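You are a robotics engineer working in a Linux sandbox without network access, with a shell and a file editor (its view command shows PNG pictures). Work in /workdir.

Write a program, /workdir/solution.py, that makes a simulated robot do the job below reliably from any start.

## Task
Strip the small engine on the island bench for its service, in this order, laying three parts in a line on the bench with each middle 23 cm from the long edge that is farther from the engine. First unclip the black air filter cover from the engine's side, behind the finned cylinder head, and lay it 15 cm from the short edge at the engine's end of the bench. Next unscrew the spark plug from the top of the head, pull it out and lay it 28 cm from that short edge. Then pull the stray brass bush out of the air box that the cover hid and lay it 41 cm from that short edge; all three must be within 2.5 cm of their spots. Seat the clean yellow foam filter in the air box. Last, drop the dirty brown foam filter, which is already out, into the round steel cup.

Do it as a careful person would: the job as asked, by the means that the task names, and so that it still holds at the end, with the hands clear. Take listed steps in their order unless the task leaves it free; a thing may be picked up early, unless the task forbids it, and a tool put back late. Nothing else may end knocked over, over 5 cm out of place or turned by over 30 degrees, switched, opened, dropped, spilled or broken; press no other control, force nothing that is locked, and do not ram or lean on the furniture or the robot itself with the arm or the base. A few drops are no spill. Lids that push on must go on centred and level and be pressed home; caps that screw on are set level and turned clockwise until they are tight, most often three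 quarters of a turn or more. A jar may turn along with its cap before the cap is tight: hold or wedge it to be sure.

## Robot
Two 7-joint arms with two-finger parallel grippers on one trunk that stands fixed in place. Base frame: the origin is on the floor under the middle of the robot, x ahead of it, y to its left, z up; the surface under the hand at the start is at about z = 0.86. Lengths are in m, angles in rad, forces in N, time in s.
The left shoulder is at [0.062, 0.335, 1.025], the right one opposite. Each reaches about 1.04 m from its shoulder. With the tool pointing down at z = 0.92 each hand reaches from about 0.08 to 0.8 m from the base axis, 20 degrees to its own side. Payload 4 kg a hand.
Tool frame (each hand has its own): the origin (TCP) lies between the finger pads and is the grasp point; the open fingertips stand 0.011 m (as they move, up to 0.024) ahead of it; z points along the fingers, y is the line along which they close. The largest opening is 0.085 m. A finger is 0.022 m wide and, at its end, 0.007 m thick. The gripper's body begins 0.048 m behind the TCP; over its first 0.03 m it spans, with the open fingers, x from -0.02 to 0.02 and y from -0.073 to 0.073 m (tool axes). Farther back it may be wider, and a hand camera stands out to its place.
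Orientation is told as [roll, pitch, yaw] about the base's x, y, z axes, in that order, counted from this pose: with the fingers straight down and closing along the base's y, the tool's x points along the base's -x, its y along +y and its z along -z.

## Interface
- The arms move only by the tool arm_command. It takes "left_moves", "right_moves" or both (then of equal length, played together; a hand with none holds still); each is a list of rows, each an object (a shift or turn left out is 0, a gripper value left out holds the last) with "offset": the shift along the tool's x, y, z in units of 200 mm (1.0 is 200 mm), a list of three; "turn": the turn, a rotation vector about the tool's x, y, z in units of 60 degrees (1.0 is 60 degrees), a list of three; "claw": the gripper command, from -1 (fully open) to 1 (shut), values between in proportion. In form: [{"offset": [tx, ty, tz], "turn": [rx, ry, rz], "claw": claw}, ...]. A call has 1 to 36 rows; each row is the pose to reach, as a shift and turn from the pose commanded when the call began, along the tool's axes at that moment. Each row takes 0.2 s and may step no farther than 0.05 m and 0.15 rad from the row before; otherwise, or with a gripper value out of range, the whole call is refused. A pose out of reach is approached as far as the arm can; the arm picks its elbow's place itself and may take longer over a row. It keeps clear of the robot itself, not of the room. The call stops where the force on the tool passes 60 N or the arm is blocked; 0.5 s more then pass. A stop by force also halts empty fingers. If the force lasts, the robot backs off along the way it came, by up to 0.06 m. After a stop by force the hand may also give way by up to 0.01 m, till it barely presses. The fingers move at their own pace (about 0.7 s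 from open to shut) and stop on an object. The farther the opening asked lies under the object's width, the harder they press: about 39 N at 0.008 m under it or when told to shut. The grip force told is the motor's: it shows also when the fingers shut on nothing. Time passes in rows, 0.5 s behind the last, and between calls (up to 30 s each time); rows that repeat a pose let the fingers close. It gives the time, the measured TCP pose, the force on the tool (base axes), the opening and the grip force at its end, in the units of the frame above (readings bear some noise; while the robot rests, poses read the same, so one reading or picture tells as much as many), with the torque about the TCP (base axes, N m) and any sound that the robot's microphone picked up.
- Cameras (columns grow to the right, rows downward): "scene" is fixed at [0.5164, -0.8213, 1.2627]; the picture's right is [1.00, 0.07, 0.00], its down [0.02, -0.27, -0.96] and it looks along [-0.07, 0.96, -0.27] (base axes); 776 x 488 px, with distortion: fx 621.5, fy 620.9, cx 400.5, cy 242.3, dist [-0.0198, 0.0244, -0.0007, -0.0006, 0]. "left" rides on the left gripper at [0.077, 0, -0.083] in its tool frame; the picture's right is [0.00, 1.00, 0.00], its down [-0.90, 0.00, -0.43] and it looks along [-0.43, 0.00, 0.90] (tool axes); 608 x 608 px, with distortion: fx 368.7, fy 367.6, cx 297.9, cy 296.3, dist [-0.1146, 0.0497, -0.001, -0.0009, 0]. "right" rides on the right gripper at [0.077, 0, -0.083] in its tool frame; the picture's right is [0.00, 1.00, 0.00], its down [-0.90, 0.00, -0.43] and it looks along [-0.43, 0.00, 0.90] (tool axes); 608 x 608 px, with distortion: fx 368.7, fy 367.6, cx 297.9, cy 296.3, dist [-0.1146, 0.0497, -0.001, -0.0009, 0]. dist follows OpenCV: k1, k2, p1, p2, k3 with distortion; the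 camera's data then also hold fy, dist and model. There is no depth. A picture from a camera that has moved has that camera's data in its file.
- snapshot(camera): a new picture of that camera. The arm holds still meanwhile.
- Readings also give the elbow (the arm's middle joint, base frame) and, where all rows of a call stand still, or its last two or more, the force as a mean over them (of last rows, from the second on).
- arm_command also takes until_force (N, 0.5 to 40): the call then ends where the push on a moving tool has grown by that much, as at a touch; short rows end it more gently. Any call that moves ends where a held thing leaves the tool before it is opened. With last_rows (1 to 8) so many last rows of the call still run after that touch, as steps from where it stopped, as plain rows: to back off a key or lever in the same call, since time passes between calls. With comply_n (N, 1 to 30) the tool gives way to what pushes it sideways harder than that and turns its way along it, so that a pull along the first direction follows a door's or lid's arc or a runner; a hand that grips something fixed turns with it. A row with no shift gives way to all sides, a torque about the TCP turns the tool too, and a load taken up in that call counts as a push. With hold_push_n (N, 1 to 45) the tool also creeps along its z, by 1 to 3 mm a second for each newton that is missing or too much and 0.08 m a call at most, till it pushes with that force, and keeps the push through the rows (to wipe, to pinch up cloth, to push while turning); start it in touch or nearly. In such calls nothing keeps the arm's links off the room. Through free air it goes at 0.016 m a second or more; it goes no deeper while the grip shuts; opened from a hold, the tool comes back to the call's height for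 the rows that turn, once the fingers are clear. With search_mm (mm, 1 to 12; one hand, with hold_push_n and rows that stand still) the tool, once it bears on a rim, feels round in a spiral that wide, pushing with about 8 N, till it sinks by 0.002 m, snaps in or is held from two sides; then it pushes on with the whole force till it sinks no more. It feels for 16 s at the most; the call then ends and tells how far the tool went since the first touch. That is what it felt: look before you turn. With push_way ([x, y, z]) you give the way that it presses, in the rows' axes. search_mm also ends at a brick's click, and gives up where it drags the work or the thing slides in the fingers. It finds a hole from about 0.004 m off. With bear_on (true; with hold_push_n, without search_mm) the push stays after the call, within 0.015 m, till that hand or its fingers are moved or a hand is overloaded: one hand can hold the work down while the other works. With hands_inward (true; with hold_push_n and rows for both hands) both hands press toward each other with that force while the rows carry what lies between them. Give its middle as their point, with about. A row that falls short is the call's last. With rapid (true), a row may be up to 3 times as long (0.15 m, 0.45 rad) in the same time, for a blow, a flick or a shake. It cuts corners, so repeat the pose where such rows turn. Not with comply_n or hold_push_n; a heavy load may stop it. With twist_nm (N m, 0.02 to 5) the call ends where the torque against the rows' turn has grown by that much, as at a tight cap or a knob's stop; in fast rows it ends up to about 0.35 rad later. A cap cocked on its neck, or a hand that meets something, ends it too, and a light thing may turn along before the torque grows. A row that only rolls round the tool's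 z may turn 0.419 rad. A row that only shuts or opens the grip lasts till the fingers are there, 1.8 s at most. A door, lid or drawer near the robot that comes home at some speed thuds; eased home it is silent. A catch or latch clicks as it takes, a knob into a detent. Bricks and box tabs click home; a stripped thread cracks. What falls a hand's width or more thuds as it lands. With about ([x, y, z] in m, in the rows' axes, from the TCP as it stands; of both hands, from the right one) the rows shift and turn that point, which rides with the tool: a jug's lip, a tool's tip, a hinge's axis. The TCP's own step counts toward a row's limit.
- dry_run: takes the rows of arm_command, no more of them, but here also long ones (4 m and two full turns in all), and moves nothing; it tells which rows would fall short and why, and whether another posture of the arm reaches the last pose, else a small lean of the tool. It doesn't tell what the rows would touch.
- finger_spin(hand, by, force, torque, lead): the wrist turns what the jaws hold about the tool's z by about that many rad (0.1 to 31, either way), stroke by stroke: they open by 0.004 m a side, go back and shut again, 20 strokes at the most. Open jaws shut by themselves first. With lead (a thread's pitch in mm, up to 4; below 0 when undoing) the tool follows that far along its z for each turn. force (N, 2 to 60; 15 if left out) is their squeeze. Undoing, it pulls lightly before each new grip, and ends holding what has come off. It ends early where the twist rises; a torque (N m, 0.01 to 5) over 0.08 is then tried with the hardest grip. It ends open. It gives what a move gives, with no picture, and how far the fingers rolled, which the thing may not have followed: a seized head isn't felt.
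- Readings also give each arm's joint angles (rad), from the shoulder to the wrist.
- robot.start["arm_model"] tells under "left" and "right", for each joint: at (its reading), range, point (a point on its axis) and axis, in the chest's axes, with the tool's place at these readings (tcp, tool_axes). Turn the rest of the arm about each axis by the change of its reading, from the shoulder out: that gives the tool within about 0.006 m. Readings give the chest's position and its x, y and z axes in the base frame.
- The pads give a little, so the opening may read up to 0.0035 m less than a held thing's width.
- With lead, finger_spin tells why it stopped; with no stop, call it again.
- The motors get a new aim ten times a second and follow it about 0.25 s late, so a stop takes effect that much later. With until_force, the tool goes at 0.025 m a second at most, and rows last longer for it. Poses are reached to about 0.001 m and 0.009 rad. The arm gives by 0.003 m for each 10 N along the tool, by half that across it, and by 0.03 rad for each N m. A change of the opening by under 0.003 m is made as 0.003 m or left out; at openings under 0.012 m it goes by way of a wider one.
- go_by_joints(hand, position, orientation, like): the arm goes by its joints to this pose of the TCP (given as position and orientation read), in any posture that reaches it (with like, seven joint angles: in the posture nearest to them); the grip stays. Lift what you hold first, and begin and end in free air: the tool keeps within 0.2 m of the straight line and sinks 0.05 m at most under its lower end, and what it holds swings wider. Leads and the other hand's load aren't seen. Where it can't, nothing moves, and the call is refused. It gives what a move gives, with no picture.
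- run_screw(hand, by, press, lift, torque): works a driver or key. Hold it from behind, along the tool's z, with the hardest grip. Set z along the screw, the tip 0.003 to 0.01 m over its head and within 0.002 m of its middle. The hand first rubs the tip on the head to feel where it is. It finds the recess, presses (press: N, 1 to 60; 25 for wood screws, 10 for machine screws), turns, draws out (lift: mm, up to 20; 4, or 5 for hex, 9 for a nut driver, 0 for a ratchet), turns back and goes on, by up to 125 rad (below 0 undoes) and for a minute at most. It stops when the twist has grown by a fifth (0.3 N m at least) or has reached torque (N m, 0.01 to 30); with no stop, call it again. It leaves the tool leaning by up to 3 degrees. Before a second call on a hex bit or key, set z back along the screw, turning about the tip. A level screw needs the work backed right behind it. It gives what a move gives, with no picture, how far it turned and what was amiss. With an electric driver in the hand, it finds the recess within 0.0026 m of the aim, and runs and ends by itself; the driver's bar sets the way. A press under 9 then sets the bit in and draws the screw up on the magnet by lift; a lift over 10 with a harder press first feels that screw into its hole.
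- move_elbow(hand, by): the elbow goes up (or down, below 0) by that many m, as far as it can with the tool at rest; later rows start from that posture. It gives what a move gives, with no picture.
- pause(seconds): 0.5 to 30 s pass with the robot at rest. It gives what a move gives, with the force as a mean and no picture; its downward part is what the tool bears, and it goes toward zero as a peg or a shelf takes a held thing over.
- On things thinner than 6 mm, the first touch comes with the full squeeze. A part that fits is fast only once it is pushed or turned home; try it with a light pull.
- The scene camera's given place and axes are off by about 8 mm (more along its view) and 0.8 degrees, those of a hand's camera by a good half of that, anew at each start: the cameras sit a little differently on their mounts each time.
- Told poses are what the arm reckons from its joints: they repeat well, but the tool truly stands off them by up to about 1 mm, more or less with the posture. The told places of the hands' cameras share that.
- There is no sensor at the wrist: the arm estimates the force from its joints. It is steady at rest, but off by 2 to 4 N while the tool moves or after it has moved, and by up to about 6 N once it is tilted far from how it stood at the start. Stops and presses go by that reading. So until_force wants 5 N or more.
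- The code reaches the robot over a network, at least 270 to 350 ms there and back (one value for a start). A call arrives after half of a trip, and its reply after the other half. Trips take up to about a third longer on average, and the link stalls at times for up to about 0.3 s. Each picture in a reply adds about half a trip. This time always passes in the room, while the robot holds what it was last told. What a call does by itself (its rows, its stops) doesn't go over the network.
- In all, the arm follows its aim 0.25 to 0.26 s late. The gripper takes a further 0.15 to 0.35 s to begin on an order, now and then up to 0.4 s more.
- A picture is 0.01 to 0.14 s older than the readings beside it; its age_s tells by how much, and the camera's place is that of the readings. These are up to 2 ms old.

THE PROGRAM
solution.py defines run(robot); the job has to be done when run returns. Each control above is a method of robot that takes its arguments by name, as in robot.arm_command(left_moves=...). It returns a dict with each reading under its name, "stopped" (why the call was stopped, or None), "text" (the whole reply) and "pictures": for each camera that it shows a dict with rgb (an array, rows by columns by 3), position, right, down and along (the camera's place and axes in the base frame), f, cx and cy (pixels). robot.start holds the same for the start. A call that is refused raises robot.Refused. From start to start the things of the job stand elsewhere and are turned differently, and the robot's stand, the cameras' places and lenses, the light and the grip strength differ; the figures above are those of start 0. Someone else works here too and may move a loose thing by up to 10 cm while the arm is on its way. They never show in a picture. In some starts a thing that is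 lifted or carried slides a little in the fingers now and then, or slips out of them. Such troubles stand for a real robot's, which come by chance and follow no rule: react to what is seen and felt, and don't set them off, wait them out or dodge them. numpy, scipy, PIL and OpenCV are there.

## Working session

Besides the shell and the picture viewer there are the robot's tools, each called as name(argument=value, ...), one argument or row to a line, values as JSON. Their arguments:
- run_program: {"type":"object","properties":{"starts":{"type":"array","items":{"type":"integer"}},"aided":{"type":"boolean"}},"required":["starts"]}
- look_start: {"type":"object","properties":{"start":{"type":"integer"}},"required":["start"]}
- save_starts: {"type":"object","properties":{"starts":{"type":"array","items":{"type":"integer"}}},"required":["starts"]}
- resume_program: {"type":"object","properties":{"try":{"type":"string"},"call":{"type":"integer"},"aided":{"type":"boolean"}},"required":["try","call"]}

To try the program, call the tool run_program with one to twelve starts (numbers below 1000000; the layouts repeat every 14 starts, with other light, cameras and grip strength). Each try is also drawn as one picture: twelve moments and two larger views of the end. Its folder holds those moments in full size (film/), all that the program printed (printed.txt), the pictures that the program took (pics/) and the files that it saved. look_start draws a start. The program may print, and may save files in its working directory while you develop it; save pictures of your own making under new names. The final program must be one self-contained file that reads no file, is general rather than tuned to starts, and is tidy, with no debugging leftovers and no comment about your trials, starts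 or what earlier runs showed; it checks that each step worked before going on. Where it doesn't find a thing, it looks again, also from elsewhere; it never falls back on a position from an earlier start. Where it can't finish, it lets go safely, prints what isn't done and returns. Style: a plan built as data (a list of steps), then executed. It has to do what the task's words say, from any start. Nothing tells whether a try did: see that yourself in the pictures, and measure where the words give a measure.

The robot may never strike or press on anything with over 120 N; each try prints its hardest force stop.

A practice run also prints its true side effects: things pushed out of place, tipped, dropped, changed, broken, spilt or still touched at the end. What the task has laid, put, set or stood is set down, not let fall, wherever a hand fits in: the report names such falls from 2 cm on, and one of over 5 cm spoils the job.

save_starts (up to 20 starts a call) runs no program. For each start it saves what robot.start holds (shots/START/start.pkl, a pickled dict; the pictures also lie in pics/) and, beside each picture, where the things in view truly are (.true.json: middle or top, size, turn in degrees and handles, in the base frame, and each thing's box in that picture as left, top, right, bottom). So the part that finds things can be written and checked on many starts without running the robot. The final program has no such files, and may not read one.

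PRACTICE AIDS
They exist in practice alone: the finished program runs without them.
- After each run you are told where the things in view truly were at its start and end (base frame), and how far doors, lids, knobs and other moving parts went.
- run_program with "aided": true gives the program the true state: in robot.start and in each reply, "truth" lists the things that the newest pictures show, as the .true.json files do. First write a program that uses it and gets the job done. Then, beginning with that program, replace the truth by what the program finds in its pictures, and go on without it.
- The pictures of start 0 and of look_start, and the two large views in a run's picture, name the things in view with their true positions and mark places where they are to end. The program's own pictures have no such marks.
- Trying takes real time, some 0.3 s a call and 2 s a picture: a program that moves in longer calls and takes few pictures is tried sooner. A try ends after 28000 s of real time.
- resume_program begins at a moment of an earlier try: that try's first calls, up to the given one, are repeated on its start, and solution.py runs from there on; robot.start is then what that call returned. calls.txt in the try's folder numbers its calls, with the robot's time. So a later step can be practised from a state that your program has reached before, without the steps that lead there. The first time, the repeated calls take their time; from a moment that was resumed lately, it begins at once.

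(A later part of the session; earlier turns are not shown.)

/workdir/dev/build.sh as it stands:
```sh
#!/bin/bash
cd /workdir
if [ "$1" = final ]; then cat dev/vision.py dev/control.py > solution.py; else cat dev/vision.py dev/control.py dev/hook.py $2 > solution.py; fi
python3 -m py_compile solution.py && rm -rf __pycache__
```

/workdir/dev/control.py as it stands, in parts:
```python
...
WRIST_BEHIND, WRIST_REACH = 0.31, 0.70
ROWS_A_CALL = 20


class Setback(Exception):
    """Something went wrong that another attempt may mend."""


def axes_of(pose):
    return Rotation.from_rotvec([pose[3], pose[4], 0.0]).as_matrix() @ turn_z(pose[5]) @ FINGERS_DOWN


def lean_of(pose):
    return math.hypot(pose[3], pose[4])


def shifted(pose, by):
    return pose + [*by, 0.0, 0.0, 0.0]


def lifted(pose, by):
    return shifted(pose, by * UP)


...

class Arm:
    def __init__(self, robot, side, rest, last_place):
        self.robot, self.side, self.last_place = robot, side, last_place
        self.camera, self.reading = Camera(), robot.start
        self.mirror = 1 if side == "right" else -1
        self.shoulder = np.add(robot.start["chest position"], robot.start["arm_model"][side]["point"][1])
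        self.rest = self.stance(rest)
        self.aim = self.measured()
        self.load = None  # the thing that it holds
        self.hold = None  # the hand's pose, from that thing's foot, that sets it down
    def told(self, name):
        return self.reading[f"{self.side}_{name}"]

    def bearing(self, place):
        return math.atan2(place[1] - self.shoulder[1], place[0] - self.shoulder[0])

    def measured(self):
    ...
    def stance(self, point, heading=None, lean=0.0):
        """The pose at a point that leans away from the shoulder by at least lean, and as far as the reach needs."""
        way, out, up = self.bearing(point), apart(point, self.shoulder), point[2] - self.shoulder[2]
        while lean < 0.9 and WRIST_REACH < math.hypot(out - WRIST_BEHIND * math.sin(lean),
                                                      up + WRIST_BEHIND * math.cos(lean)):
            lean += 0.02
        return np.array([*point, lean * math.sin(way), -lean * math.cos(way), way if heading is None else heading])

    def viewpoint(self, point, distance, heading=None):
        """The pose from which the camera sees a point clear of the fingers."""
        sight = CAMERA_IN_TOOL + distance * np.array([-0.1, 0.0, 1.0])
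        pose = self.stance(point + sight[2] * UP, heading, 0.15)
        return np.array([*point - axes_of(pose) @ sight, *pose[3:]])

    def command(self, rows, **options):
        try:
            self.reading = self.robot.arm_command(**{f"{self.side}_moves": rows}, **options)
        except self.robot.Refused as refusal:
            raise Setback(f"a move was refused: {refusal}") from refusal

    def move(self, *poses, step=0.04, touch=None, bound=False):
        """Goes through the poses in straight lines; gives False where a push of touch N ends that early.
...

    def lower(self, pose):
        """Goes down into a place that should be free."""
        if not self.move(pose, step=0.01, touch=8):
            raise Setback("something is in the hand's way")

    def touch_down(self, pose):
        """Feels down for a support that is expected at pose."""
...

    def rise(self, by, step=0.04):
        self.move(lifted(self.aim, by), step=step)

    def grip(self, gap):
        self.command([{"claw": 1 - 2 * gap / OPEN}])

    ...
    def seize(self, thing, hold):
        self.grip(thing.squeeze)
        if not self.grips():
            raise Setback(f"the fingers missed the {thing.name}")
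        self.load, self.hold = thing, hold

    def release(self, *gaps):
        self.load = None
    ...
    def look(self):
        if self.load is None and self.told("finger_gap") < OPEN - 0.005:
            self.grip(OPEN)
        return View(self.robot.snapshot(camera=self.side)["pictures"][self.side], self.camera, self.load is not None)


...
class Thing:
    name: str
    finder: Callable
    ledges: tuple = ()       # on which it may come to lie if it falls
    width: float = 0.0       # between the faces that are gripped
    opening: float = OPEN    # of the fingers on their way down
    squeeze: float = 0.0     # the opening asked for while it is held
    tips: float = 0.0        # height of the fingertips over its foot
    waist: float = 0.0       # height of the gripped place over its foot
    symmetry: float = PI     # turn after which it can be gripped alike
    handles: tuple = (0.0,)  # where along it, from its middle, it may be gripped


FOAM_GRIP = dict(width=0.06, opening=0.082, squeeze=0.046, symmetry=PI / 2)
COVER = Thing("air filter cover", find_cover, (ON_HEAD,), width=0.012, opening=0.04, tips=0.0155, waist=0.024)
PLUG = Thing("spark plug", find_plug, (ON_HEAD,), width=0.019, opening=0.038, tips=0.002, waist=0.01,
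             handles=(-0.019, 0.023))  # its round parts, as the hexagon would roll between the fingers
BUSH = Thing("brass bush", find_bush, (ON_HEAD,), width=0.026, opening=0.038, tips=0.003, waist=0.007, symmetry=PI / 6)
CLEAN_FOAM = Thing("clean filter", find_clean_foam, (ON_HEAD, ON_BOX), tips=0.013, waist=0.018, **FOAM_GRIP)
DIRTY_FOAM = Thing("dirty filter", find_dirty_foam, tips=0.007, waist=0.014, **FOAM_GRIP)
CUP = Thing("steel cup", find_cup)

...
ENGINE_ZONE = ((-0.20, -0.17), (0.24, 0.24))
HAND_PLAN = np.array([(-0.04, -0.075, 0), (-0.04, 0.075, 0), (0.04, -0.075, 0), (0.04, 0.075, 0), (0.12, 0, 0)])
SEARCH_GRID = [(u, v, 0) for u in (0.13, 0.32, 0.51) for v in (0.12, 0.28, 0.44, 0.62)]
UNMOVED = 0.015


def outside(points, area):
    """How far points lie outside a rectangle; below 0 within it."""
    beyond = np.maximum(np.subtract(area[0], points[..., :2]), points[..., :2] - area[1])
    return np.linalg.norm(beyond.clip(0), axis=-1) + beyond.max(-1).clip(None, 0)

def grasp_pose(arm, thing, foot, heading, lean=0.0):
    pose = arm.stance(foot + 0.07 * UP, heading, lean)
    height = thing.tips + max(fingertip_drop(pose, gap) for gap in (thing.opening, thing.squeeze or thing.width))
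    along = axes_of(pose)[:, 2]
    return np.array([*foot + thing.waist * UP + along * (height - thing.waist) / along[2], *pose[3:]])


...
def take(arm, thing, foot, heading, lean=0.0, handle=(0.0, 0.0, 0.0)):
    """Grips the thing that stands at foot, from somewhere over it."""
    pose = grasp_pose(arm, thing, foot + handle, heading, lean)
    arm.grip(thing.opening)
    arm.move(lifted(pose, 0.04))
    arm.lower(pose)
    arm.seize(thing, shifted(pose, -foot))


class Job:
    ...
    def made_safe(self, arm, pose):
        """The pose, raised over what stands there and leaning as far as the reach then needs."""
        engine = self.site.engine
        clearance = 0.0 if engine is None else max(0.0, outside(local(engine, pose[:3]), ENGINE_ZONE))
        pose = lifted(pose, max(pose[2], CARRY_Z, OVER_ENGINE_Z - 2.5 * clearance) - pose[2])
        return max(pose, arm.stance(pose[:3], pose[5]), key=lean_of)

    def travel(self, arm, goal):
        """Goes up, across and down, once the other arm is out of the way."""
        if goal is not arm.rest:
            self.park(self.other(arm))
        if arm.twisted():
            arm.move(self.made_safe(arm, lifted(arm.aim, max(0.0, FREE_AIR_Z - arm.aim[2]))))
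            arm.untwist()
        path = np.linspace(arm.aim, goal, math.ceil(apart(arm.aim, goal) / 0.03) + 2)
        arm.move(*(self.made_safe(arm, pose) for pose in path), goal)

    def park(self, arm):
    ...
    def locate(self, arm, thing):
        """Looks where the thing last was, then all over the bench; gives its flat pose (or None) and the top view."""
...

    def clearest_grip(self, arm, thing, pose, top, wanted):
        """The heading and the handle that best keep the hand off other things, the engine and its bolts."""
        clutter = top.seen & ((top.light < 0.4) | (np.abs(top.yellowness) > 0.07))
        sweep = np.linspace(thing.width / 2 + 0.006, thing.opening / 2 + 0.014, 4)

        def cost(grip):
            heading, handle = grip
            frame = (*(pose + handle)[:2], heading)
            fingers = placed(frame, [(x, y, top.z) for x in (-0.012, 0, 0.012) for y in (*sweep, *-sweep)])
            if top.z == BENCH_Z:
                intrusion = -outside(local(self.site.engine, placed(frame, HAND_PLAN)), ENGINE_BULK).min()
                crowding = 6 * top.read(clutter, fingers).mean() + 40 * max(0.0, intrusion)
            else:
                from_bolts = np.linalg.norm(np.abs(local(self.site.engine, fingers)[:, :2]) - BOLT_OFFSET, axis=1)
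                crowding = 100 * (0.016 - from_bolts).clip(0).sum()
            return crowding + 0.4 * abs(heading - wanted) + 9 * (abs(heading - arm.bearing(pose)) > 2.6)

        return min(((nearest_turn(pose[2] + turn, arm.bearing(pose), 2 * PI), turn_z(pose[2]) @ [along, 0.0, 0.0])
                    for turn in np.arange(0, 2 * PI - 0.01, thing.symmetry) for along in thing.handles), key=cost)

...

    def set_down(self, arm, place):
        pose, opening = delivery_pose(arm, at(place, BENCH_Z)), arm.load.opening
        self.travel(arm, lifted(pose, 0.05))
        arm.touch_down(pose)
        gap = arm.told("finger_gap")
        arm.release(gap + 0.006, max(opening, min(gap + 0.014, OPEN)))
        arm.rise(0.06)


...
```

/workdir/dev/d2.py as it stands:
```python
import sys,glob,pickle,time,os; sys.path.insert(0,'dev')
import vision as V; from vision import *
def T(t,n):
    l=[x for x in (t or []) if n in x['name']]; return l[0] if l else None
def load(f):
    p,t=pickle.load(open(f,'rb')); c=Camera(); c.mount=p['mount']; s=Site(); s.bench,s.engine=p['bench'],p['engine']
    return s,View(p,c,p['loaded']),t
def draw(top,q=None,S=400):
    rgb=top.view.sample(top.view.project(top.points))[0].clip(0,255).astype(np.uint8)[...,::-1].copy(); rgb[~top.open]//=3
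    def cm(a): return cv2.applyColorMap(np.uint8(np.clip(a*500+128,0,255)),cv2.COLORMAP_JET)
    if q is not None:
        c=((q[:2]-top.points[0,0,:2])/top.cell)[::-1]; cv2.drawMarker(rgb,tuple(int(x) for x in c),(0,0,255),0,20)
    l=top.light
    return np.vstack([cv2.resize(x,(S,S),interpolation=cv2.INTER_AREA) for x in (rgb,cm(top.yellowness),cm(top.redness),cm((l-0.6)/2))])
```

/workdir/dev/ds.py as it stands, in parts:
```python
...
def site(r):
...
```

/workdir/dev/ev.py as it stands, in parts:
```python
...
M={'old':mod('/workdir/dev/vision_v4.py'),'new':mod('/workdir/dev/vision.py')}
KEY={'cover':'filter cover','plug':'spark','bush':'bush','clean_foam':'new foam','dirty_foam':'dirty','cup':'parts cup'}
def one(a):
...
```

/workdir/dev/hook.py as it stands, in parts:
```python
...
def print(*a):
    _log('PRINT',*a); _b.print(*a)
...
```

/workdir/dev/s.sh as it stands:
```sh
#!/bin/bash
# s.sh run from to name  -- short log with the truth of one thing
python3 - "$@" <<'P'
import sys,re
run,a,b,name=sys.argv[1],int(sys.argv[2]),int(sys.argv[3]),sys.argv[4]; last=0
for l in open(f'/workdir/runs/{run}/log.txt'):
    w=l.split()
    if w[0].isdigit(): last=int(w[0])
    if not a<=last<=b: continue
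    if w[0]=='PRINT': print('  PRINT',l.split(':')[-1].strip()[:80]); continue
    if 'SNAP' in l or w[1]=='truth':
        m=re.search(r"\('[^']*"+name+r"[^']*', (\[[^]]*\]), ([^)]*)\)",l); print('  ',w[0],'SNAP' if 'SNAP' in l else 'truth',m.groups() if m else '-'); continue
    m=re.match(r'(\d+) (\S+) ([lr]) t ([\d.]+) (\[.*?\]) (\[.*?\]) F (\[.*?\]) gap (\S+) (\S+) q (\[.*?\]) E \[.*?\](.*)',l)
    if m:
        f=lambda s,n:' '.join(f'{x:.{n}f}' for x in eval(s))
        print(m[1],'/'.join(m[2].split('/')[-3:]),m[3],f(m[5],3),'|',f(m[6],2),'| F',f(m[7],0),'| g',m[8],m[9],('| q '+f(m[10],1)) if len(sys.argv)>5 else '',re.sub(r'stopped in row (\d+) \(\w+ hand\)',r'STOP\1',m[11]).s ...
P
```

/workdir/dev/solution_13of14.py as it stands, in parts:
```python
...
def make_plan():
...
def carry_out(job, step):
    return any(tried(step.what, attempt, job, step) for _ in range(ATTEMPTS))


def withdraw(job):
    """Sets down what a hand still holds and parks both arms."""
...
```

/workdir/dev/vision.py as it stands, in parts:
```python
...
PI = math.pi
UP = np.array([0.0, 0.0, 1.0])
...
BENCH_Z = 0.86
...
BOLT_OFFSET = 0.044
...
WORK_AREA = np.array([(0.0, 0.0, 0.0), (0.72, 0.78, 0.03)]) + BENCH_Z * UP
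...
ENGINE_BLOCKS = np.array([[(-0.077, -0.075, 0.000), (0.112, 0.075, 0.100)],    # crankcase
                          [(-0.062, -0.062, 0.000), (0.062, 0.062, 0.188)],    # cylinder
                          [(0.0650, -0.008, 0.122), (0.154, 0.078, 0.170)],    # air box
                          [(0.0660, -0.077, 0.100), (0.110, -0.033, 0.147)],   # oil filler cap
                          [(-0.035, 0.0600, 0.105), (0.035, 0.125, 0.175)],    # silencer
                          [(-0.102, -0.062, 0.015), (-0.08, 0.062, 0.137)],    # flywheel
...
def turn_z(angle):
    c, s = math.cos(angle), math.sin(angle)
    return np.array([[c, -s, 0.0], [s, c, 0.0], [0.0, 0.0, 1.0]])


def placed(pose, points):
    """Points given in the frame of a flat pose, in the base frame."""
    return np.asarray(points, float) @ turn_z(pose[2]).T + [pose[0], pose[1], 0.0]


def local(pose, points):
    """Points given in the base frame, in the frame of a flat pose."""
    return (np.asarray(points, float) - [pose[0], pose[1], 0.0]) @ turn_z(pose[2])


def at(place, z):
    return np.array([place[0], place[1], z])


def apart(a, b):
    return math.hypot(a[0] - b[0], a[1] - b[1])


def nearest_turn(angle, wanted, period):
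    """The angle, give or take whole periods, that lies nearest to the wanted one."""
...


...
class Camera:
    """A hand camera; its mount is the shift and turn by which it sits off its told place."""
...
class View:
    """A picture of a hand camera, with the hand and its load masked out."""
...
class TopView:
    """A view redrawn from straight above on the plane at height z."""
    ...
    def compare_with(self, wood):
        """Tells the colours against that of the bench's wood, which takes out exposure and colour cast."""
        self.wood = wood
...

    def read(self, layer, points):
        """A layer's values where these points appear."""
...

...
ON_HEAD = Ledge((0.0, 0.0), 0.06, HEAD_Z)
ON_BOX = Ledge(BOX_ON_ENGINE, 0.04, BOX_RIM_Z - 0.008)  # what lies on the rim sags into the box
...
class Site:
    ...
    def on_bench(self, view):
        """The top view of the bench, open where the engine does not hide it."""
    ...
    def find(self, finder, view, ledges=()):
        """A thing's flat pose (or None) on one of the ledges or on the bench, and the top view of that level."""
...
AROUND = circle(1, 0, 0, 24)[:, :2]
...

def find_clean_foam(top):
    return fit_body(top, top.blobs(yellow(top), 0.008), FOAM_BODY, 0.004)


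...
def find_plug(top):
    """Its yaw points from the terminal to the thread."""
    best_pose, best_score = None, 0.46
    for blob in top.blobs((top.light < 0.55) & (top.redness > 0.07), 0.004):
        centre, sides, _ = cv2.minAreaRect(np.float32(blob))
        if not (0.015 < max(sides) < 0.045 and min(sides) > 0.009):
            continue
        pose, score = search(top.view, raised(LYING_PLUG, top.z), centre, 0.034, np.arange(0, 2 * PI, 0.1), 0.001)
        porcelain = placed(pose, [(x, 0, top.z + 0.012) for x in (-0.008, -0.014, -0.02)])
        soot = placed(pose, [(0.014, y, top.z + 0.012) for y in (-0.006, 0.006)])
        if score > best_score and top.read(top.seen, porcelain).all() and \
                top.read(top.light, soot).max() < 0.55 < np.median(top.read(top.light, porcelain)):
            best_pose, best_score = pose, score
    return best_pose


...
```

View /workdir/z.png

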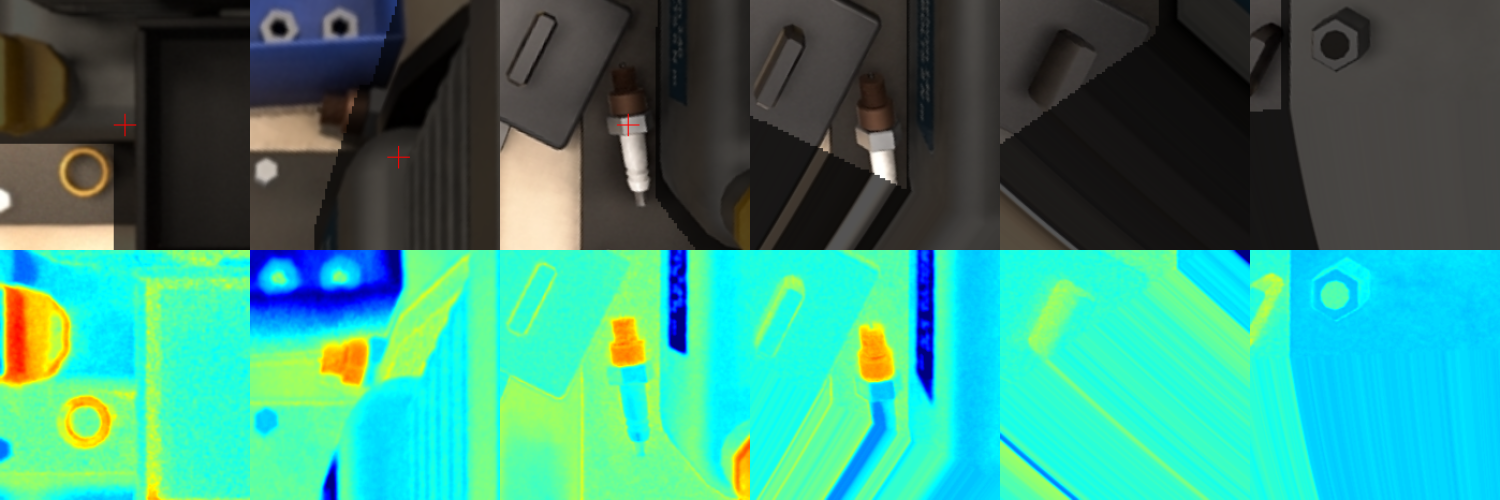

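```bash
cd /workdir; python3 - <<'E'
s=open('dev/vision.py').read()
s=s.replace("top.read(top.seen, porcelain).all()","top.read(top.open, porcelain).all()")
s=s.replace('''def find_clean_foam(top):''','''def clutter(top):
    """Where something other than bare bench shows."""
    return top.base_plate | top.seen & ((top.light < 0.4) | (np.abs(top.yellowness) > 0.07))


def find_clean_foam(top):''')
open('dev/vision.py','w').write(s)

s=open('dev/control.py').read()
def rep(a,b):
    global s
    assert s.count(a)==1,(s.count(a),a)
    s=s.replace(a,b)
rep('''ROWS_A_CALL = 20
''','''ROWS_A_CALL = 20
# The hand as balls (x, y, z, radius) in the tool's frame: fingers, knuckles, camera, palm and wrist.
HAND_BALLS = np.array([(0, 0.022, -0.025, 0.017), (0, -0.022, -0.025, 0.017), (0, 0.046, -0.063, 0.026),
                       (0, -0.046, -0.063, 0.026), (0.08, 0, -0.095, 0.035),
                       (0, 0, -0.10, 0.046), (0, 0, -0.15, 0.05), (0, 0, -0.20, 0.05)])
''')
rep('''class Arm:
''','''def fingertips_on(point, lean, heading):
    """The pose in which the shut fingertips bear on a point."""
    x, y, z = axes_of([*point, *lean, heading]).T
    tip = 0.024 * z - 0.011 * x * np.tanh(10 * x[2]) - 0.007 * y * np.tanh(10 * y[2])
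    return np.array([*point - tip, *lean, heading])


class Arm:
''')
rep('''    def viewpoint(self''','''    def reaches(self, pose):
        return np.linalg.norm(pose[:3] - WRIST_BEHIND * axes_of(pose)[:, 2] - self.shoulder) < WRIST_REACH

    def viewpoint(self''')
rep('''    def rise(self, by''','''    def drag(self, shift):
        """Goes sideways while it bears lightly on what is under it."""
        axes = axes_of(self.aim)
        self.command([{"offset": list(share * shift @ axes / 0.2)} for share in np.linspace(0.05, 1, ROWS_A_CALL)],
                     hold_push_n=6, push_way=list(-UP @ axes), until_force=15)
        self.aim = self.measured()

    def rise(self, by''')
rep('''            raise Setback(f"the fingers missed the {thing.name}")
        self.load, self.hold''','''            raise Setback(f"the fingers missed the {thing.name}")
        if self.told("finger_gap") > thing.width + 0.007:
            raise Setback(f"the fingers caught more than the {thing.name}")
        self.load, self.hold''')
rep('''    ledges: tuple = ()       # on which it may come to lie if it falls
''','''    ledges: tuple = ()       # on which it may come to lie if it falls
    radius: float = 0.0      # half its length as it lies
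    height: float = 0.0      # as it lies
''')
rep('''FOAM_GRIP = dict(width=0.06, opening=0.082, squeeze=0.046, symmetry=PI / 2)
COVER = Thing("air filter cover", find_cover, (ON_HEAD,), width=0.012, opening=0.04, tips=0.0155, waist=0.024)
PLUG = Thing("spark plug", find_plug, (ON_HEAD,), width=0.019, opening=0.038, tips=0.002, waist=0.01,
             handles=(-0.019, 0.023))  # its round parts, as the hexagon would roll between the fingers
BUSH = Thing("brass bush", find_bush, (ON_HEAD,), width=0.026, opening=0.038, tips=0.003, waist=0.007, symmetry=PI / 6)
CLEAN_FOAM = Thing("clean filter", find_clean_foam, (ON_HEAD, ON_BOX), tips=0.013, waist=0.018, **FOAM_GRIP)
DIRTY_FOAM = Thing("dirty filter", find_dirty_foam, tips=0.007, waist=0.014, **FOAM_GRIP)
''','''FOAM = dict(radius=0.031, height=0.024, width=0.06, opening=0.082, squeeze=0.046, symmetry=PI / 2)
COVER = Thing("air filter cover", find_cover, (ON_HEAD,), radius=0.043, height=0.032,
              width=0.012, opening=0.04, tips=0.0155, waist=0.024)
PLUG = Thing("spark plug", find_plug, (ON_HEAD,), radius=0.033, height=0.021,
             width=0.019, opening=0.038, tips=0.002, waist=0.01,
             handles=(-0.019, 0.023))  # its round parts, as the hexagon would roll between the fingers
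BUSH = Thing("brass bush", find_bush, (ON_HEAD,), radius=0.013, height=0.012,
             width=0.026, opening=0.038, tips=0.003, waist=0.007, symmetry=PI / 6)
CLEAN_FOAM = Thing("clean filter", find_clean_foam, (ON_HEAD, ON_BOX), tips=0.013, waist=0.018, **FOAM)
DIRTY_FOAM = Thing("dirty filter", find_dirty_foam, tips=0.007, waist=0.014, **FOAM)
''')
rep('''HAND_PLAN = np.array([(-0.04, -0.075, 0), (-0.04, 0.075, 0), (0.04, -0.075, 0), (0.04, 0.075, 0), (0.12, 0, 0)])
SEARCH_GRID = [(u, v, 0) for u in (0.13, 0.32, 0.51) for v in (0.12, 0.28, 0.44, 0.62)]
UNMOVED = 0.015


def outside(points, area):
    """How far points lie outside a rectangle; below 0 within it."""
    beyond = np.maximum(np.subtract(area[0], points[..., :2]), points[..., :2] - area[1])
''','''WAY_ROUND_ENGINE = [(0.215, 0.035, 0), (0.215, -0.16, 0)]  # over open bench, from the air box on
SEARCH_GRID = [(u, v, 0) for u in (0.13, 0.32, 0.51) for v in (0.12, 0.28, 0.44, 0.62)] + [(0.06, 0.56, 0), (0.24, 0.76, 0)]
UNMOVED = 0.015
CRAMPED = 1.5


def outside(points, area):
    """How far points lie outside a rectangle or a block; below 0 within it."""
    points = points[..., :len(area[0])]
    beyond = np.maximum(area[0] - points, points - area[1])
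''')
rep('''    arm.move(lifted(pose, 0.04))
    arm.lower(pose)
    arm.seize''','''    arm.lower(lifted(pose, 0.04), pose)
    arm.seize''')
rep('''    def lower(self, pose):
        """Goes down into a place that should be free."""
        if not self.move(pose, step=0.01, touch=8):''','''    def lower(self, *poses):
        """Goes down into a place that should be free."""
        if not self.move(*poses, step=0.01, touch=8):''')
rep('''        path = np.linspace(arm.aim, goal, math.ceil(apart(arm.aim, goal) / 0.03) + 2)
        arm.move(*(self.made_safe(arm, pose) for pose in path), goal)
''','''        arm.move(*(self.made_safe(arm, pose) for pose in self.route(arm, goal)), goal)

    def route(self, arm, goal):
        """The poses on the way to goal. A load goes round the engine to and from the air box, not over it."""
        corners = [arm.aim, goal]
        if arm.load is not None:
            leaves, enters = (apart(end, self.site.box) < 0.06 for end in corners)
            if leaves != enters:
                corners[1:1] = placed(self.site.engine, WAY_ROUND_ENGINE)[::1 if leaves else -1]
        covered = np.cumsum([0.0, *map(apart, corners, corners[1:])])
        path = np.linspace(arm.aim, goal, math.ceil(covered[-1] / 0.03) + 2)
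        for axis in (0, 1):
            path[:, axis] = np.interp(np.linspace(0, covered[-1], len(path)), covered, [end[axis] for end in corners])
        return path
''')
a=s.index("    def clearest_grip"); b=s.index("    def set_down")
s=s[:a]+'''    def approach(self, arm, pose):
        """The way to a low pose: down from a safe height, and in along the fingers."""
        near = shifted(pose, -0.09 * axes_of(pose)[:, 2])
        return self.made_safe(arm, arm.stance(near[:3], near[5])), near, pose

    def intrusion(self, arm, pose):
        """How deep the hand would cut into the engine on its approach to a pose."""
        high, near, _ = self.approach(arm, pose)
        balls = local(self.site.engine, [step[:3] + HAND_BALLS[:, :3] @ axes_of(step).T
                                         for step in (*np.linspace(high, near, 5), *np.linspace(near, pose, 4)[1:])])
        return max(0.0, *((HAND_BALLS[:, 3] - outside(balls, block)).max() for block in ENGINE_BLOCKS))

    def clearest_grip(self, arm, thing, pose, top, wanted):
        """The crowding, heading and handle of the grip that best keeps off other things, the engine and its bolts."""
        taken = clutter(top) & (thing is not COVER)  # the fingers stay over the cover's own plate
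        sweep = np.linspace(thing.width / 2 + 0.006, thing.opening / 2 + 0.014, 4)

        def crowding(heading, handle):
            foot = at(pose + handle, top.z)
            fingers = placed(at(foot, heading), [(x, y, top.z) for x in (-0.012, 0, 0.012) for y in (*sweep, *-sweep)])
            if top.z > BENCH_Z:
                from_bolts = np.linalg.norm(np.abs(local(self.site.engine, fingers)[:, :2]) - BOLT_OFFSET, axis=1)
                return 100 * (0.016 - from_bolts).clip(0).sum()
            intrusion = self.intrusion(arm, grasp_pose(arm, thing, foot, heading))
            return 6 * top.read(taken, fingers).mean() + 600 * intrusion

        ahead = arm.bearing(pose)
        headings = [nearest_turn(pose[2] + turn, ahead, 2 * PI) for turn in np.arange(0, 2 * PI - 0.01, thing.symmetry)]
        handles = [turn_z(pose[2]) @ [along, 0.0, 0.0] for along in thing.handles]
        return min(((crowding(heading, handle), heading, handle)
                    for heading, handle in product(headings, handles) if abs(heading - ahead) < 2.6),
                   key=lambda grip: grip[0] + 0.4 * abs(grip[1] - wanted))

    def way_out(self, arm, thing, pose, top):
        """The shift that brings a thing to a roomy place by the freest way."""
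        barred = ~top.open | clutter(top) & ~top.base_plate

        def cost(way, length):
            ahead = thing.radius + np.linspace(0.01, length + 0.01, 8)
            track = placed(at(pose, way), list(product(ahead, thing.radius * np.array([-0.4, 0, 0.4]), [BENCH_Z])))
            if outside(local(self.site.bench, track), WORK_AREA[:, :2]).max() > -0.02:
                return math.inf
            end = pose + turn_z(way) @ [length, 0.0, 0.0]
            crowding = self.clearest_grip(arm, thing, end, top, arm.bearing(end))[0]
            return min(crowding, 6) + 20 * top.read(barred, track).mean() + 10 * length

        way, length = min(product(pose[2] + np.arange(12) * PI / 6, (0.04, 0.08, 0.12)), key=lambda move: cost(*move))
        return turn_z(way) @ [length, 0.0, 0.0]

    def slide_clear(self, arm, thing, pose, top):
        """Slides a thing out of a cramped place under the shut fingertips, with the hand leaning off the engine."""
        shift, ahead = self.way_out(arm, thing, pose, top), arm.bearing(pose)
        leans = [(0.0, 0.0), *0.35 * AROUND[::3], *0.65 * AROUND[::3]]
        starts = [fingertips_on(at(pose, BENCH_Z + thing.height), lean, ahead + spin)
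                  for lean, spin in product(leans, np.arange(-2.4, 2.5, 0.4))]
        for start in sorted(filter(arm.reaches, starts), key=lambda start: lean_of(start) + 0.1 * abs(start[5] - ahead)):
            if self.intrusion(arm, start) == self.intrusion(arm, shifted(start, shift)) == 0:
                break
        else:
            raise Setback(f"the {thing.name} lies out of the fingers' reach")
        high, near, _ = self.approach(arm, start)
        self.travel(arm, high)
        arm.grip(0.0)
        if arm.move(near, lifted(start, 0.018), step=0.02, touch=8):
            arm.touch_down(start)
            arm.drag(shift)
        arm.move(*self.approach(arm, lifted(arm.aim, 0.01))[::-1])
        self.last_place[thing] = pose + shift

    def fetch(self, arm, thing, heading=None):
        """Picks up a loose thing, after a last look from close over it; gives False if it is nowhere."""
        pose, top = self.locate(arm, thing)
        for _ in range(4):
            if pose is None:
                return False
            crowding, heading, _ = self.clearest_grip(arm, thing, pose, top,
                                                      arm.bearing(pose) if heading is None else heading)
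            if crowding > CRAMPED and top.z == BENCH_Z:
                self.slide_clear(arm, thing, pose, top)
                pose, top = self.locate(arm, thing)
                continue
            self.travel(arm, lifted(grasp_pose(arm, thing, at(pose, top.z), heading), 0.08))
            expected, level = pose, top.z
            pose, top = self.find(thing, arm.look())
            if pose is None:
                pose, top = self.locate(arm, thing)
            if pose is not None and top.z == level and apart(pose, expected) < UNMOVED:
                self.home.setdefault(thing, pose)
                _, heading, handle = self.clearest_grip(arm, thing, pose, top, heading)
                take(arm, thing, at(pose, top.z), heading, handle=handle)
                return True
        raise Setback(f"the {thing.name} does not stay where it can be gripped")

'''+s[b:]
open('dev/control.py','w').write(s)
E
dev/build.sh final
cat > dev/cr.py <<'E'
# crowding on saved views
import sys,glob,pickle,types,time,numpy as np
exec(open('/workdir/dev/vision.py').read()+open('/workdir/dev/control.py').read())
st=pickle.load(open('/workdir/shots/0/start.pkl','rb')); R=types.SimpleNamespace(start=st); job=Job(R)
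out=[]
for f in sorted(sum([glob.glob(g) for g in sys.argv[1:]],[])):
    p,t=pickle.load(open(f,'rb')); w=p['who']
    if 'fetch/locate' not in w or p['loaded']: continue
    ths=[DIRTY_FOAM] if 'discard' in w else [CLEAN_FOAM] if 'seat' in w else [COVER,PLUG,BUSH]
    c=Camera(); c.mount=p['mount']; job.site.bench,job.site.engine=p['bench'],p['engine']; top=job.site.on_bench(View(p,c)); arm=getattr(job,p['cam'])
    for th in ths:
        q=th.finder(top)
        if q is None: continue
        t0=time.time(); g=job.clearest_grip(arm,th,q,top,0 if th is CLEAN_FOAM else arm.bearing(q)); dt=time.time()-t0
        out.append((th.name,round(g[0],2),f[5:],tuple(np.round(local(p['engine'],at(q,0))[:2],2).tolist()),round(g[1],2)))
for n in sorted({o[0] for o in out}):
    r=[o for o in out if o[0]==n]; print(n,len(r),np.percentile([o[1] for o in r],[50,90,100]))
    seen=set()
    for o in r:
        k=(o[2].split('/')[0],o[3])
        if o[1]>0.6 and k not in seen: seen.add(k); print('   ',*o[1:])
E
python3 dev/cr.py 'runs/01[0-9]*/*.pkl' 'runs/02[0-9]*/*.pkl' | head -60
```

```text
air filter cover 121 [0. 0. 0.]
brass bush 109 [23.17 41.23 41.98]
    26.79 028_start100/437_l.pkl (0.13, -0.03) -0.6
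    27.35 028_start100/477_l.pkl (0.12, -0.03) -0.57
    41.23 028_start102/295_l.pkl (0.13, 0.01) 1.57
    41.23 028_start102/361_l.pkl (0.13, 0.02) 1.54
    19.96 028_start103/285_l.pkl (0.13, -0.07) -0.06
    18.38 028_start103/289_l.pkl (0.13, -0.08) -1.03
    25.59 028_start106/151_l.pkl (0.13, -0.04) -0.73
    22.53 028_start106/153_l.pkl (0.13, -0.03) -0.52
    28.17 028_start106/159_l.pkl (0.12, -0.04) -0.92
    21.21 028_start109/151_l.pkl (0.13, -0.06) -0.85
    20.62 028_start109/153_l.pkl (0.13, -0.05) -0.97
clean filter 33 [0.   1.45 2.  ]
    2.0 010_start119/182_l.pkl (0.18, -0.19) -0.72
    1.75 016_start137/110_l.pkl (-0.1, -0.22) 0.04
    1.25 016_start139/100_l.pkl (-0.1, -0.22) 0.04
    1.5 020_start139/100_l.pkl (-0.1, -0.22) 0.03
    1.75 020_start141/100_l.pkl (-0.1, -0.22) 0.04
dirty filter 42 [0.   0.   0.25]
spark plug 199 [ 0.   28.49 28.49]
    1.75 016_start137/093_l.pkl (0.05, -0.37) -1.68
    1.25 018_start137/034_l.pkl (0.15, -0.3) -1.34
    1.25 018_start137/118_l.pkl (0.06, -0.31) -1.14
    4.5 018_start137/136_l.pkl (0.06, -0.32) -1.04
    28.49 028_start100/252_l.pkl (0.07, -0.09) 0.16
    28.49 028_start100/266_l.pkl (0.06, -0.09) 0.16
    1.5 028_start101/238_l.pkl (0.09, -0.14) -0.48
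    16.72 028_start104/124_l.pkl (-0.13, -0.04) -1.68
    1.25 028_start106/153_l.pkl (0.06, -0.37) -1.34
```

```bash
cd /workdir; python3 - <<'E'
import sys; sys.path.insert(0,'dev')
from d2 import *
ims=[]
for f,n in [('016_start137/110','new foam'),('020_start141/100','new foam'),('018_start137/136','spark'),('016_start137/093','spark'),('028_start106/153','spark'),('028_start104/124','spark')]:
    s,v,t=load(f'runs/{f}_l.pkl'); top=s.on_bench(v)
    c=T(t,n)['centre']
    z=TopView(v,c,0.12,BENCH_Z,0.001).compare_with(top.wood)
    d=draw(z,None,250); k=cv2.resize(np.uint8(clutter(z))*255,(250,250))[...,None].repeat(3,2)
    ims.append(np.vstack([d[:500],d[750:],k]))
cv2.imwrite('z.png',np.hstack(ims))
E
```

```text
(no output)
```

View /workdir/z.png

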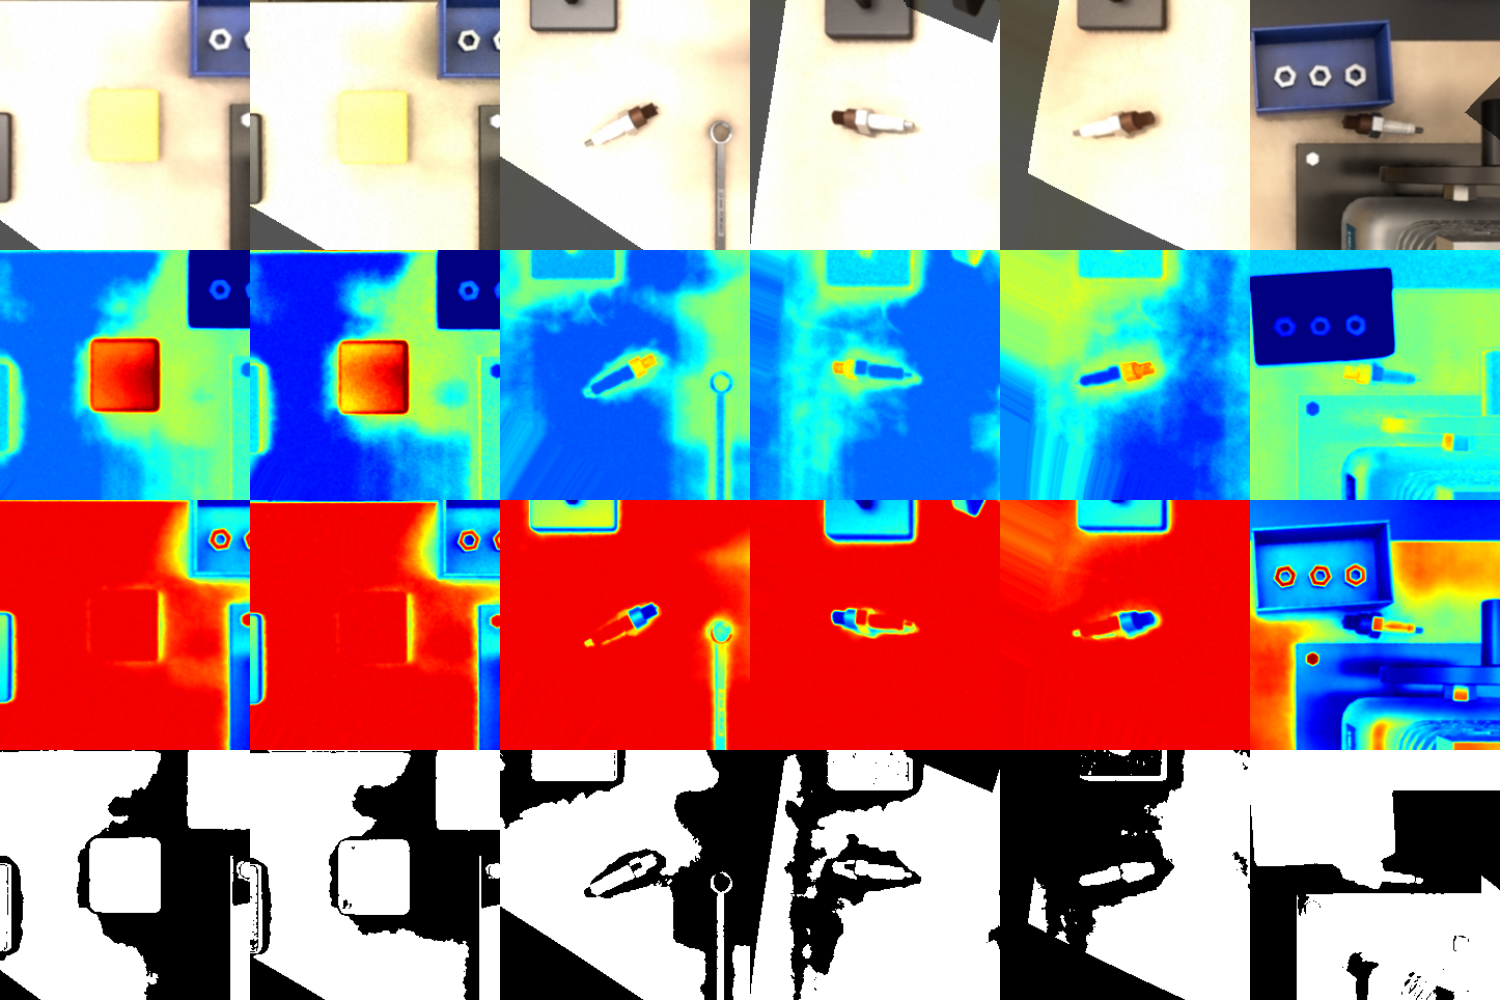

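```bash
cd /workdir; python3 - <<'E'
s=open('dev/vision.py').read()
a='''    """Where something other than bare bench shows."""
    return top.base_plate | top.seen & ((top.light < 0.4) | (np.abs(top.yellowness) > 0.07))
'''
b='''    """Where something other than bare bench shows; overexposed wood looks bluish too, but is lighter."""
    bluish = (top.yellowness < -0.07) & (top.light < 0.9)
    return top.base_plate | top.seen & ((top.light < 0.4) | (top.yellowness > 0.1) | bluish)
'''
assert a in s
open('dev/vision.py','w').write(s.replace(a,b))
E
python3 dev/cr.py 'runs/01[0-9]*/*.pkl' 'runs/02[0-9]*/*.pkl' | grep -v "028_start10[02369]/[1-4].*, -\?0.0[0-9])" | head -30
cat > /tmp/s.py <<'E'
def _run(robot):
    job, plan = Job(robot), make_plan()
    carry_out(job,plan[0]); a=job.left; e=job.site.engine
    for k,th,xy in _DO:
        job.last_place[th]=np.array([e[0]+xy[0],e[1]+xy[1],0])
        print(carry_out(job,plan[k]))
    withdraw(job)
_sc=Job.slide_clear
def _sc2(self,arm,thing,pose,top):
    try: _sc(self,arm,thing,pose,top)
    finally: print('slide from',np.round(local(self.site.engine,at(pose,0))[:2],3),'by',np.round((self.last_place[thing]-pose)[:2],3),_LAST[-1:])
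Job.slide_clear=_sc2
_LAST=[]; _dr=Arm.drag
def _dr2(self,shift):
    a=self.aim; _dr(self,shift); _LAST.append((np.round(a[2:],2).tolist(),np.round(self.aim-a,3)[:3].tolist(),(self.reading['stopped'] or '')[:50]))
Arm.drag=_dr2
E
cp /tmp/s.py /tmp/s1.py; echo '_DO=[(2,PLUG,(0,-0.06))]' >> /tmp/s1.py; dev/build.sh dev /tmp/s1.py
```

```text
air filter cover 121 [0. 0. 0.]
brass bush 109 [23.17 41.23 41.98]
clean filter 33 [0.  0.  1.5]
    1.5 010_start119/182_l.pkl (0.18, -0.19) -0.72
dirty filter 42 [0.   0.   0.25]
spark plug 199 [ 0.   28.49 28.49]
    1.5 028_start101/238_l.pkl (0.09, -0.14) -0.48
    16.72 028_start104/124_l.pkl (-0.13, -0.04) -1.68
```

resume_program(
  try="026_start221",
  call=78,
  aided=true,
)

```text
start 221: the program ran to its end; ended at 448 s after 115 calls; force stops 0; side effects: nut bin was pushed out of place; old plug was dropped, not set down; sooty spark plug was let fall 20 cm into its place; picture: runs/031_start221/film.png
truly, at the start (base frame, m): air filter cover middle [0.58, 0.355, 1.036], turned 0.0 degrees; island bench top top [1.05, 0.12, 0.86], turned 0.0 degrees; sooty spark plug middle [0.47, 0.32, 1.067], turned 0.0 degrees; new foam air filter middle [0.37, 0.1, 0.872]; engine air box top [0.58, 0.355, 0.989], turned 0.0 degrees; dirty foam air filter middle [0.77, -0.15, 0.872]; steel parts cup middle [0.337, -0.17, 0.885], turned -11.0 degrees; back left head bolt middle [0.426, 0.364, 1.051], turned to 240.0 degrees (shut 0.0, open 240.0); back right head bolt middle [0.514, 0.364, 1.051], turned to 240.0 degrees (shut 0.0, open 240.0); front left head bolt middle [0.426, 0.276, 1.051], turned to 150.0 degrees (shut 0.0, open 240.0); engine flywheel middle [0.378, 0.32, 0.937], turned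 to 0.0 degrees (shut 0.0, open 360.0)
truly, at the end (base frame, m): air filter cover middle [0.401, -0.05, 0.876], turned 0.0 degrees; sooty spark plug middle [0.345, 0.191, 0.872], turned -4.0 degrees; new foam air filter middle [0.37, 0.1, 0.872]; engine air box top [0.58, 0.355, 0.989], turned 0.0 degrees; dirty foam air filter middle [0.77, -0.15, 0.872]; steel parts cup middle [0.337, -0.17, 0.885], turned -11.0 degrees; back left head bolt middle [0.426, 0.364, 1.051], turned to 240.0 degrees (shut 0.0, open 240.0); back right head bolt middle [0.514, 0.364, 1.051], turned to 240.0 degrees (shut 0.0, open 240.0); front left head bolt middle [0.426, 0.276, 1.051], turned to 150.0 degrees (shut 0.0, open 240.0); front right head bolt middle [0.514, 0.276, 1.051], turned to 150.0 degrees (shut 0.0, open 240.0); engine flywheel middle [0.378, 0.32, 0.937], turned to 0.0 degrees (shut 0.0, open 360.0); oil filler cap middle [0.558, 0.265, 0.991], turned 0.0 degrees; hex nut middle [0.3, 0.198, 0.868], turned -178.0 degrees
truly, parts that move: back left head bolt turns from 0 (shut) to 240 (open) degrees: 240 at the start, 240 to 240 on the way, 240 at the end; back right head bolt turns from 0 (shut) to 240 (open) degrees: 240 at the start, 240 to 240 on the way, 240 at the end; front left head bolt turns from 0 (shut) to 240 (open) degrees: 150 at the start, 150 to 150 on the way, 150 at the end; engine flywheel turns from 0 (shut) to 360 (open) degrees: 0 at the start, 0 to 0 on the way, 0 at the end; front right head bolt turns from 0 (shut) to 240 (open) degrees: 150 at the start, 150 to 150 on the way, 150 at the end
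slide from [-0.144 -0.078] by [ 0.039 -0.07 ] [([0.92, 0.35, 0.0, -0.33], [0.039, -0.07, -0.011], '')]
slide from [-0.131 -0.08 ] by [ 0.109 -0.051] [([0.91, 0.25, -0.25, -0.32], [0.041, -0.018, -0.013], 'stopped in row 9 (left hand): the force on the too')]
slide from [-0.131 -0.081] by [ 0.02  -0.035] [([0.91, 0.25, -0.25, -0.32], [0.004, -0.009, 0.0], 'stopped in row 8 (left hand): the force on the too')]
slide from [-0.131 -0.091] by [ 0.02  -0.035] [([0.9, 0.35, 0.0, 0.04], [0.02, -0.035, -0.01], '')]
unscrew the spark plug and lay it on its spot: the spark plug does not stay where it can be gripped
slide from [-0.132 -0.127] by [ 0.039 -0.008] [([0.9, 0.0, -0.0, -0.87], [0.039, -0.008, -0.01], '')]
unscrew the spark plug and lay it on its spot: something is in the hand's way
unscrew the spark plug and lay it on its spot: something is in the hand's way
unscrew the spark plug and lay it on its spot: something is in the hand's way
unscrew the spark plug and lay it on its spot: something is in the hand's way
unscrew the spark plug and lay it on its spot: something is in the hand's way
False
```

```bash
cd /workdir; cat > dev/m.py <<'E'
# m.py run from to [size] : montage of saved hand views
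import sys,glob,pickle,numpy as np,cv2
S=int(sys.argv[4]) if len(sys.argv)>4 else 300
fs=[f for f in sorted(glob.glob(f'/workdir/runs/{sys.argv[1]}/*.pkl')) if int(sys.argv[2])<=int(f[-9:-6])<=int(sys.argv[3])][:10]
ims=[cv2.putText(cv2.resize(np.ascontiguousarray(pickle.load(open(f,'rb'))[0]['rgb'][:500,54:554,::-1]),(S,S),interpolation=cv2.INTER_AREA),f[-9:-6],(5,20),0,0.7,(0,0,255),2) for f in fs]
n=min(5,len(ims)); ims+=[ims[0]*0]*(-len(ims)%n)
cv2.imwrite('/workdir/z.png',np.vstack([np.hstack(ims[i:i+n]) for i in range(0,len(ims),n)]))
E
python3 dev/m.py 031_start221 22 200; dev/s.sh 031_start221 55 85 spark | cut -c1-170
```

```text
55 _sc2/slide_clear/grip l 0.341 0.196 1.131 | -0.00 -0.00 -3.10 | F 2 -0 -1 | g 0.0 27.8  
56 _sc2/slide_clear/move l 0.340 0.228 0.924 | -0.35 0.01 -3.10 | F 1 -1 -1 | g 0.0 28.0  
57 slide_clear/touch_down/move l 0.340 0.227 0.924 | -0.35 0.01 -3.10 | F 1 -1 -1 | g 0.0 28.1  
58 slide_clear/touch_down/move l 0.341 0.227 0.901 | -0.35 0.01 -3.10 | F -0 -0 1 | g 0.0 27.9  STOP7: the force on the tool changed by as much as was asked
59 slide_clear/_dr2/drag l 0.360 0.192 0.891 | -0.35 0.01 -3.10 | F 1 -0 0 | g 0.0 28.7  
60 _sc2/slide_clear/move l 0.358 0.162 1.131 | 0.00 0.00 -3.10 | F 1 -0 -0 | g 0.0 28.0  
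  PRINT PRINT slide from [-0.131 -0.091] by [ 0.02  -0.035] [([0.9, 0.35, 0.0, 0.04], [0
61 look_at/travel/move l 0.287 0.227 1.131 | 0.01 0.15 2.71 | F 0 -0 1 | g 0.0 28.5  
62 look_at/look/grip l 0.287 0.227 1.131 | 0.01 0.15 2.71 | F 0 -1 1 | g 0.0849 0.0  
   63 SNAP -
  PRINT the spark plug does not stay where it can be gripped
64 back_off/move l 0.287 0.227 1.131 | 0.01 0.15 2.71 | F 0 -1 1 | g 0.0849 0.1  
65 look_at/travel/move l 0.268 0.228 1.127 | -0.01 0.15 2.68 | F 0 -1 1 | g 0.0849 0.0  
   66 SNAP -
67 slide_clear/travel/move l 0.338 0.191 1.131 | 0.00 -0.00 2.27 | F 1 -1 -2 | g 0.0849 0.0  
68 _sc2/slide_clear/grip l 0.338 0.192 1.131 | 0.00 -0.00 2.28 | F 1 -2 -2 | g 0.0 28.1  
69 _sc2/slide_clear/move l 0.338 0.193 0.923 | 0.00 -0.00 2.28 | F 1 -1 1 | g 0.0 28.6  
70 slide_clear/touch_down/move l 0.338 0.193 0.923 | -0.01 0.00 2.28 | F 1 -1 1 | g 0.0 28.3  
71 slide_clear/touch_down/move l 0.338 0.192 0.904 | -0.01 -0.00 2.27 | F 0 -0 2 | g 0.0 28.4  STOP6: the force on the tool changed by as much as was asked
72 slide_clear/_dr2/drag l 0.377 0.184 0.894 | -0.00 0.00 2.27 | F 0 -0 0 | g 0.0 28.1  
73 _sc2/slide_clear/move l 0.376 0.185 1.131 | -0.00 0.00 2.28 | F 1 -1 0 | g 0.0 28.2  
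  PRINT PRINT slide from [-0.132 -0.127] by [ 0.039 -0.008] [([0.9, 0.0, -0.0, -0.87], [
74 look_at/travel/move l 0.307 0.216 1.131 | -0.00 0.15 2.70 | F 1 -1 -0 | g 0.0 27.3  
75 look_at/look/grip l 0.307 0.216 1.131 | -0.00 0.15 2.70 | F 1 -1 -0 | g 0.0852 0.0  
   76 SNAP -
77 fetch/travel/move l 0.345 0.190 0.965 | 0.01 -0.00 1.46 | F 0 0 -0 | g 0.0852 0.1  
   78 SNAP -
79 fetch/take/grip l 0.344 0.190 0.966 | 0.00 0.00 1.46 | F 0 -0 -1 | g 0.0381 0.0  
80 take/lower/move l 0.344 0.169 0.921 | 0.00 0.00 1.46 | F -0 -0 -0 | g 0.0381 0.0  STOP7: the force on the tool changed by as much as was asked
  PRINT something is in the hand's way
81 back_off/move l 0.343 0.170 1.131 | 0.00 0.00 1.46 | F 2 -0 -1 | g 0.0381 0.1  
82 look_at/travel/move l 0.275 0.228 1.131 | 0.00 0.16 2.69 | F 2 -0 0 | g 0.0381 0.0  
83 look_at/look/grip l 0.275 0.228 1.131 | -0.00 0.16 2.69 | F 2 -0 0 | g 0.0852 0.1  
   84 SNAP -
85 fetch/travel/move l 0.345 0.191 0.965 | 0.00 -0.00 1.46 | F -0 -0 -1 | g 0.0852 0.1  
```

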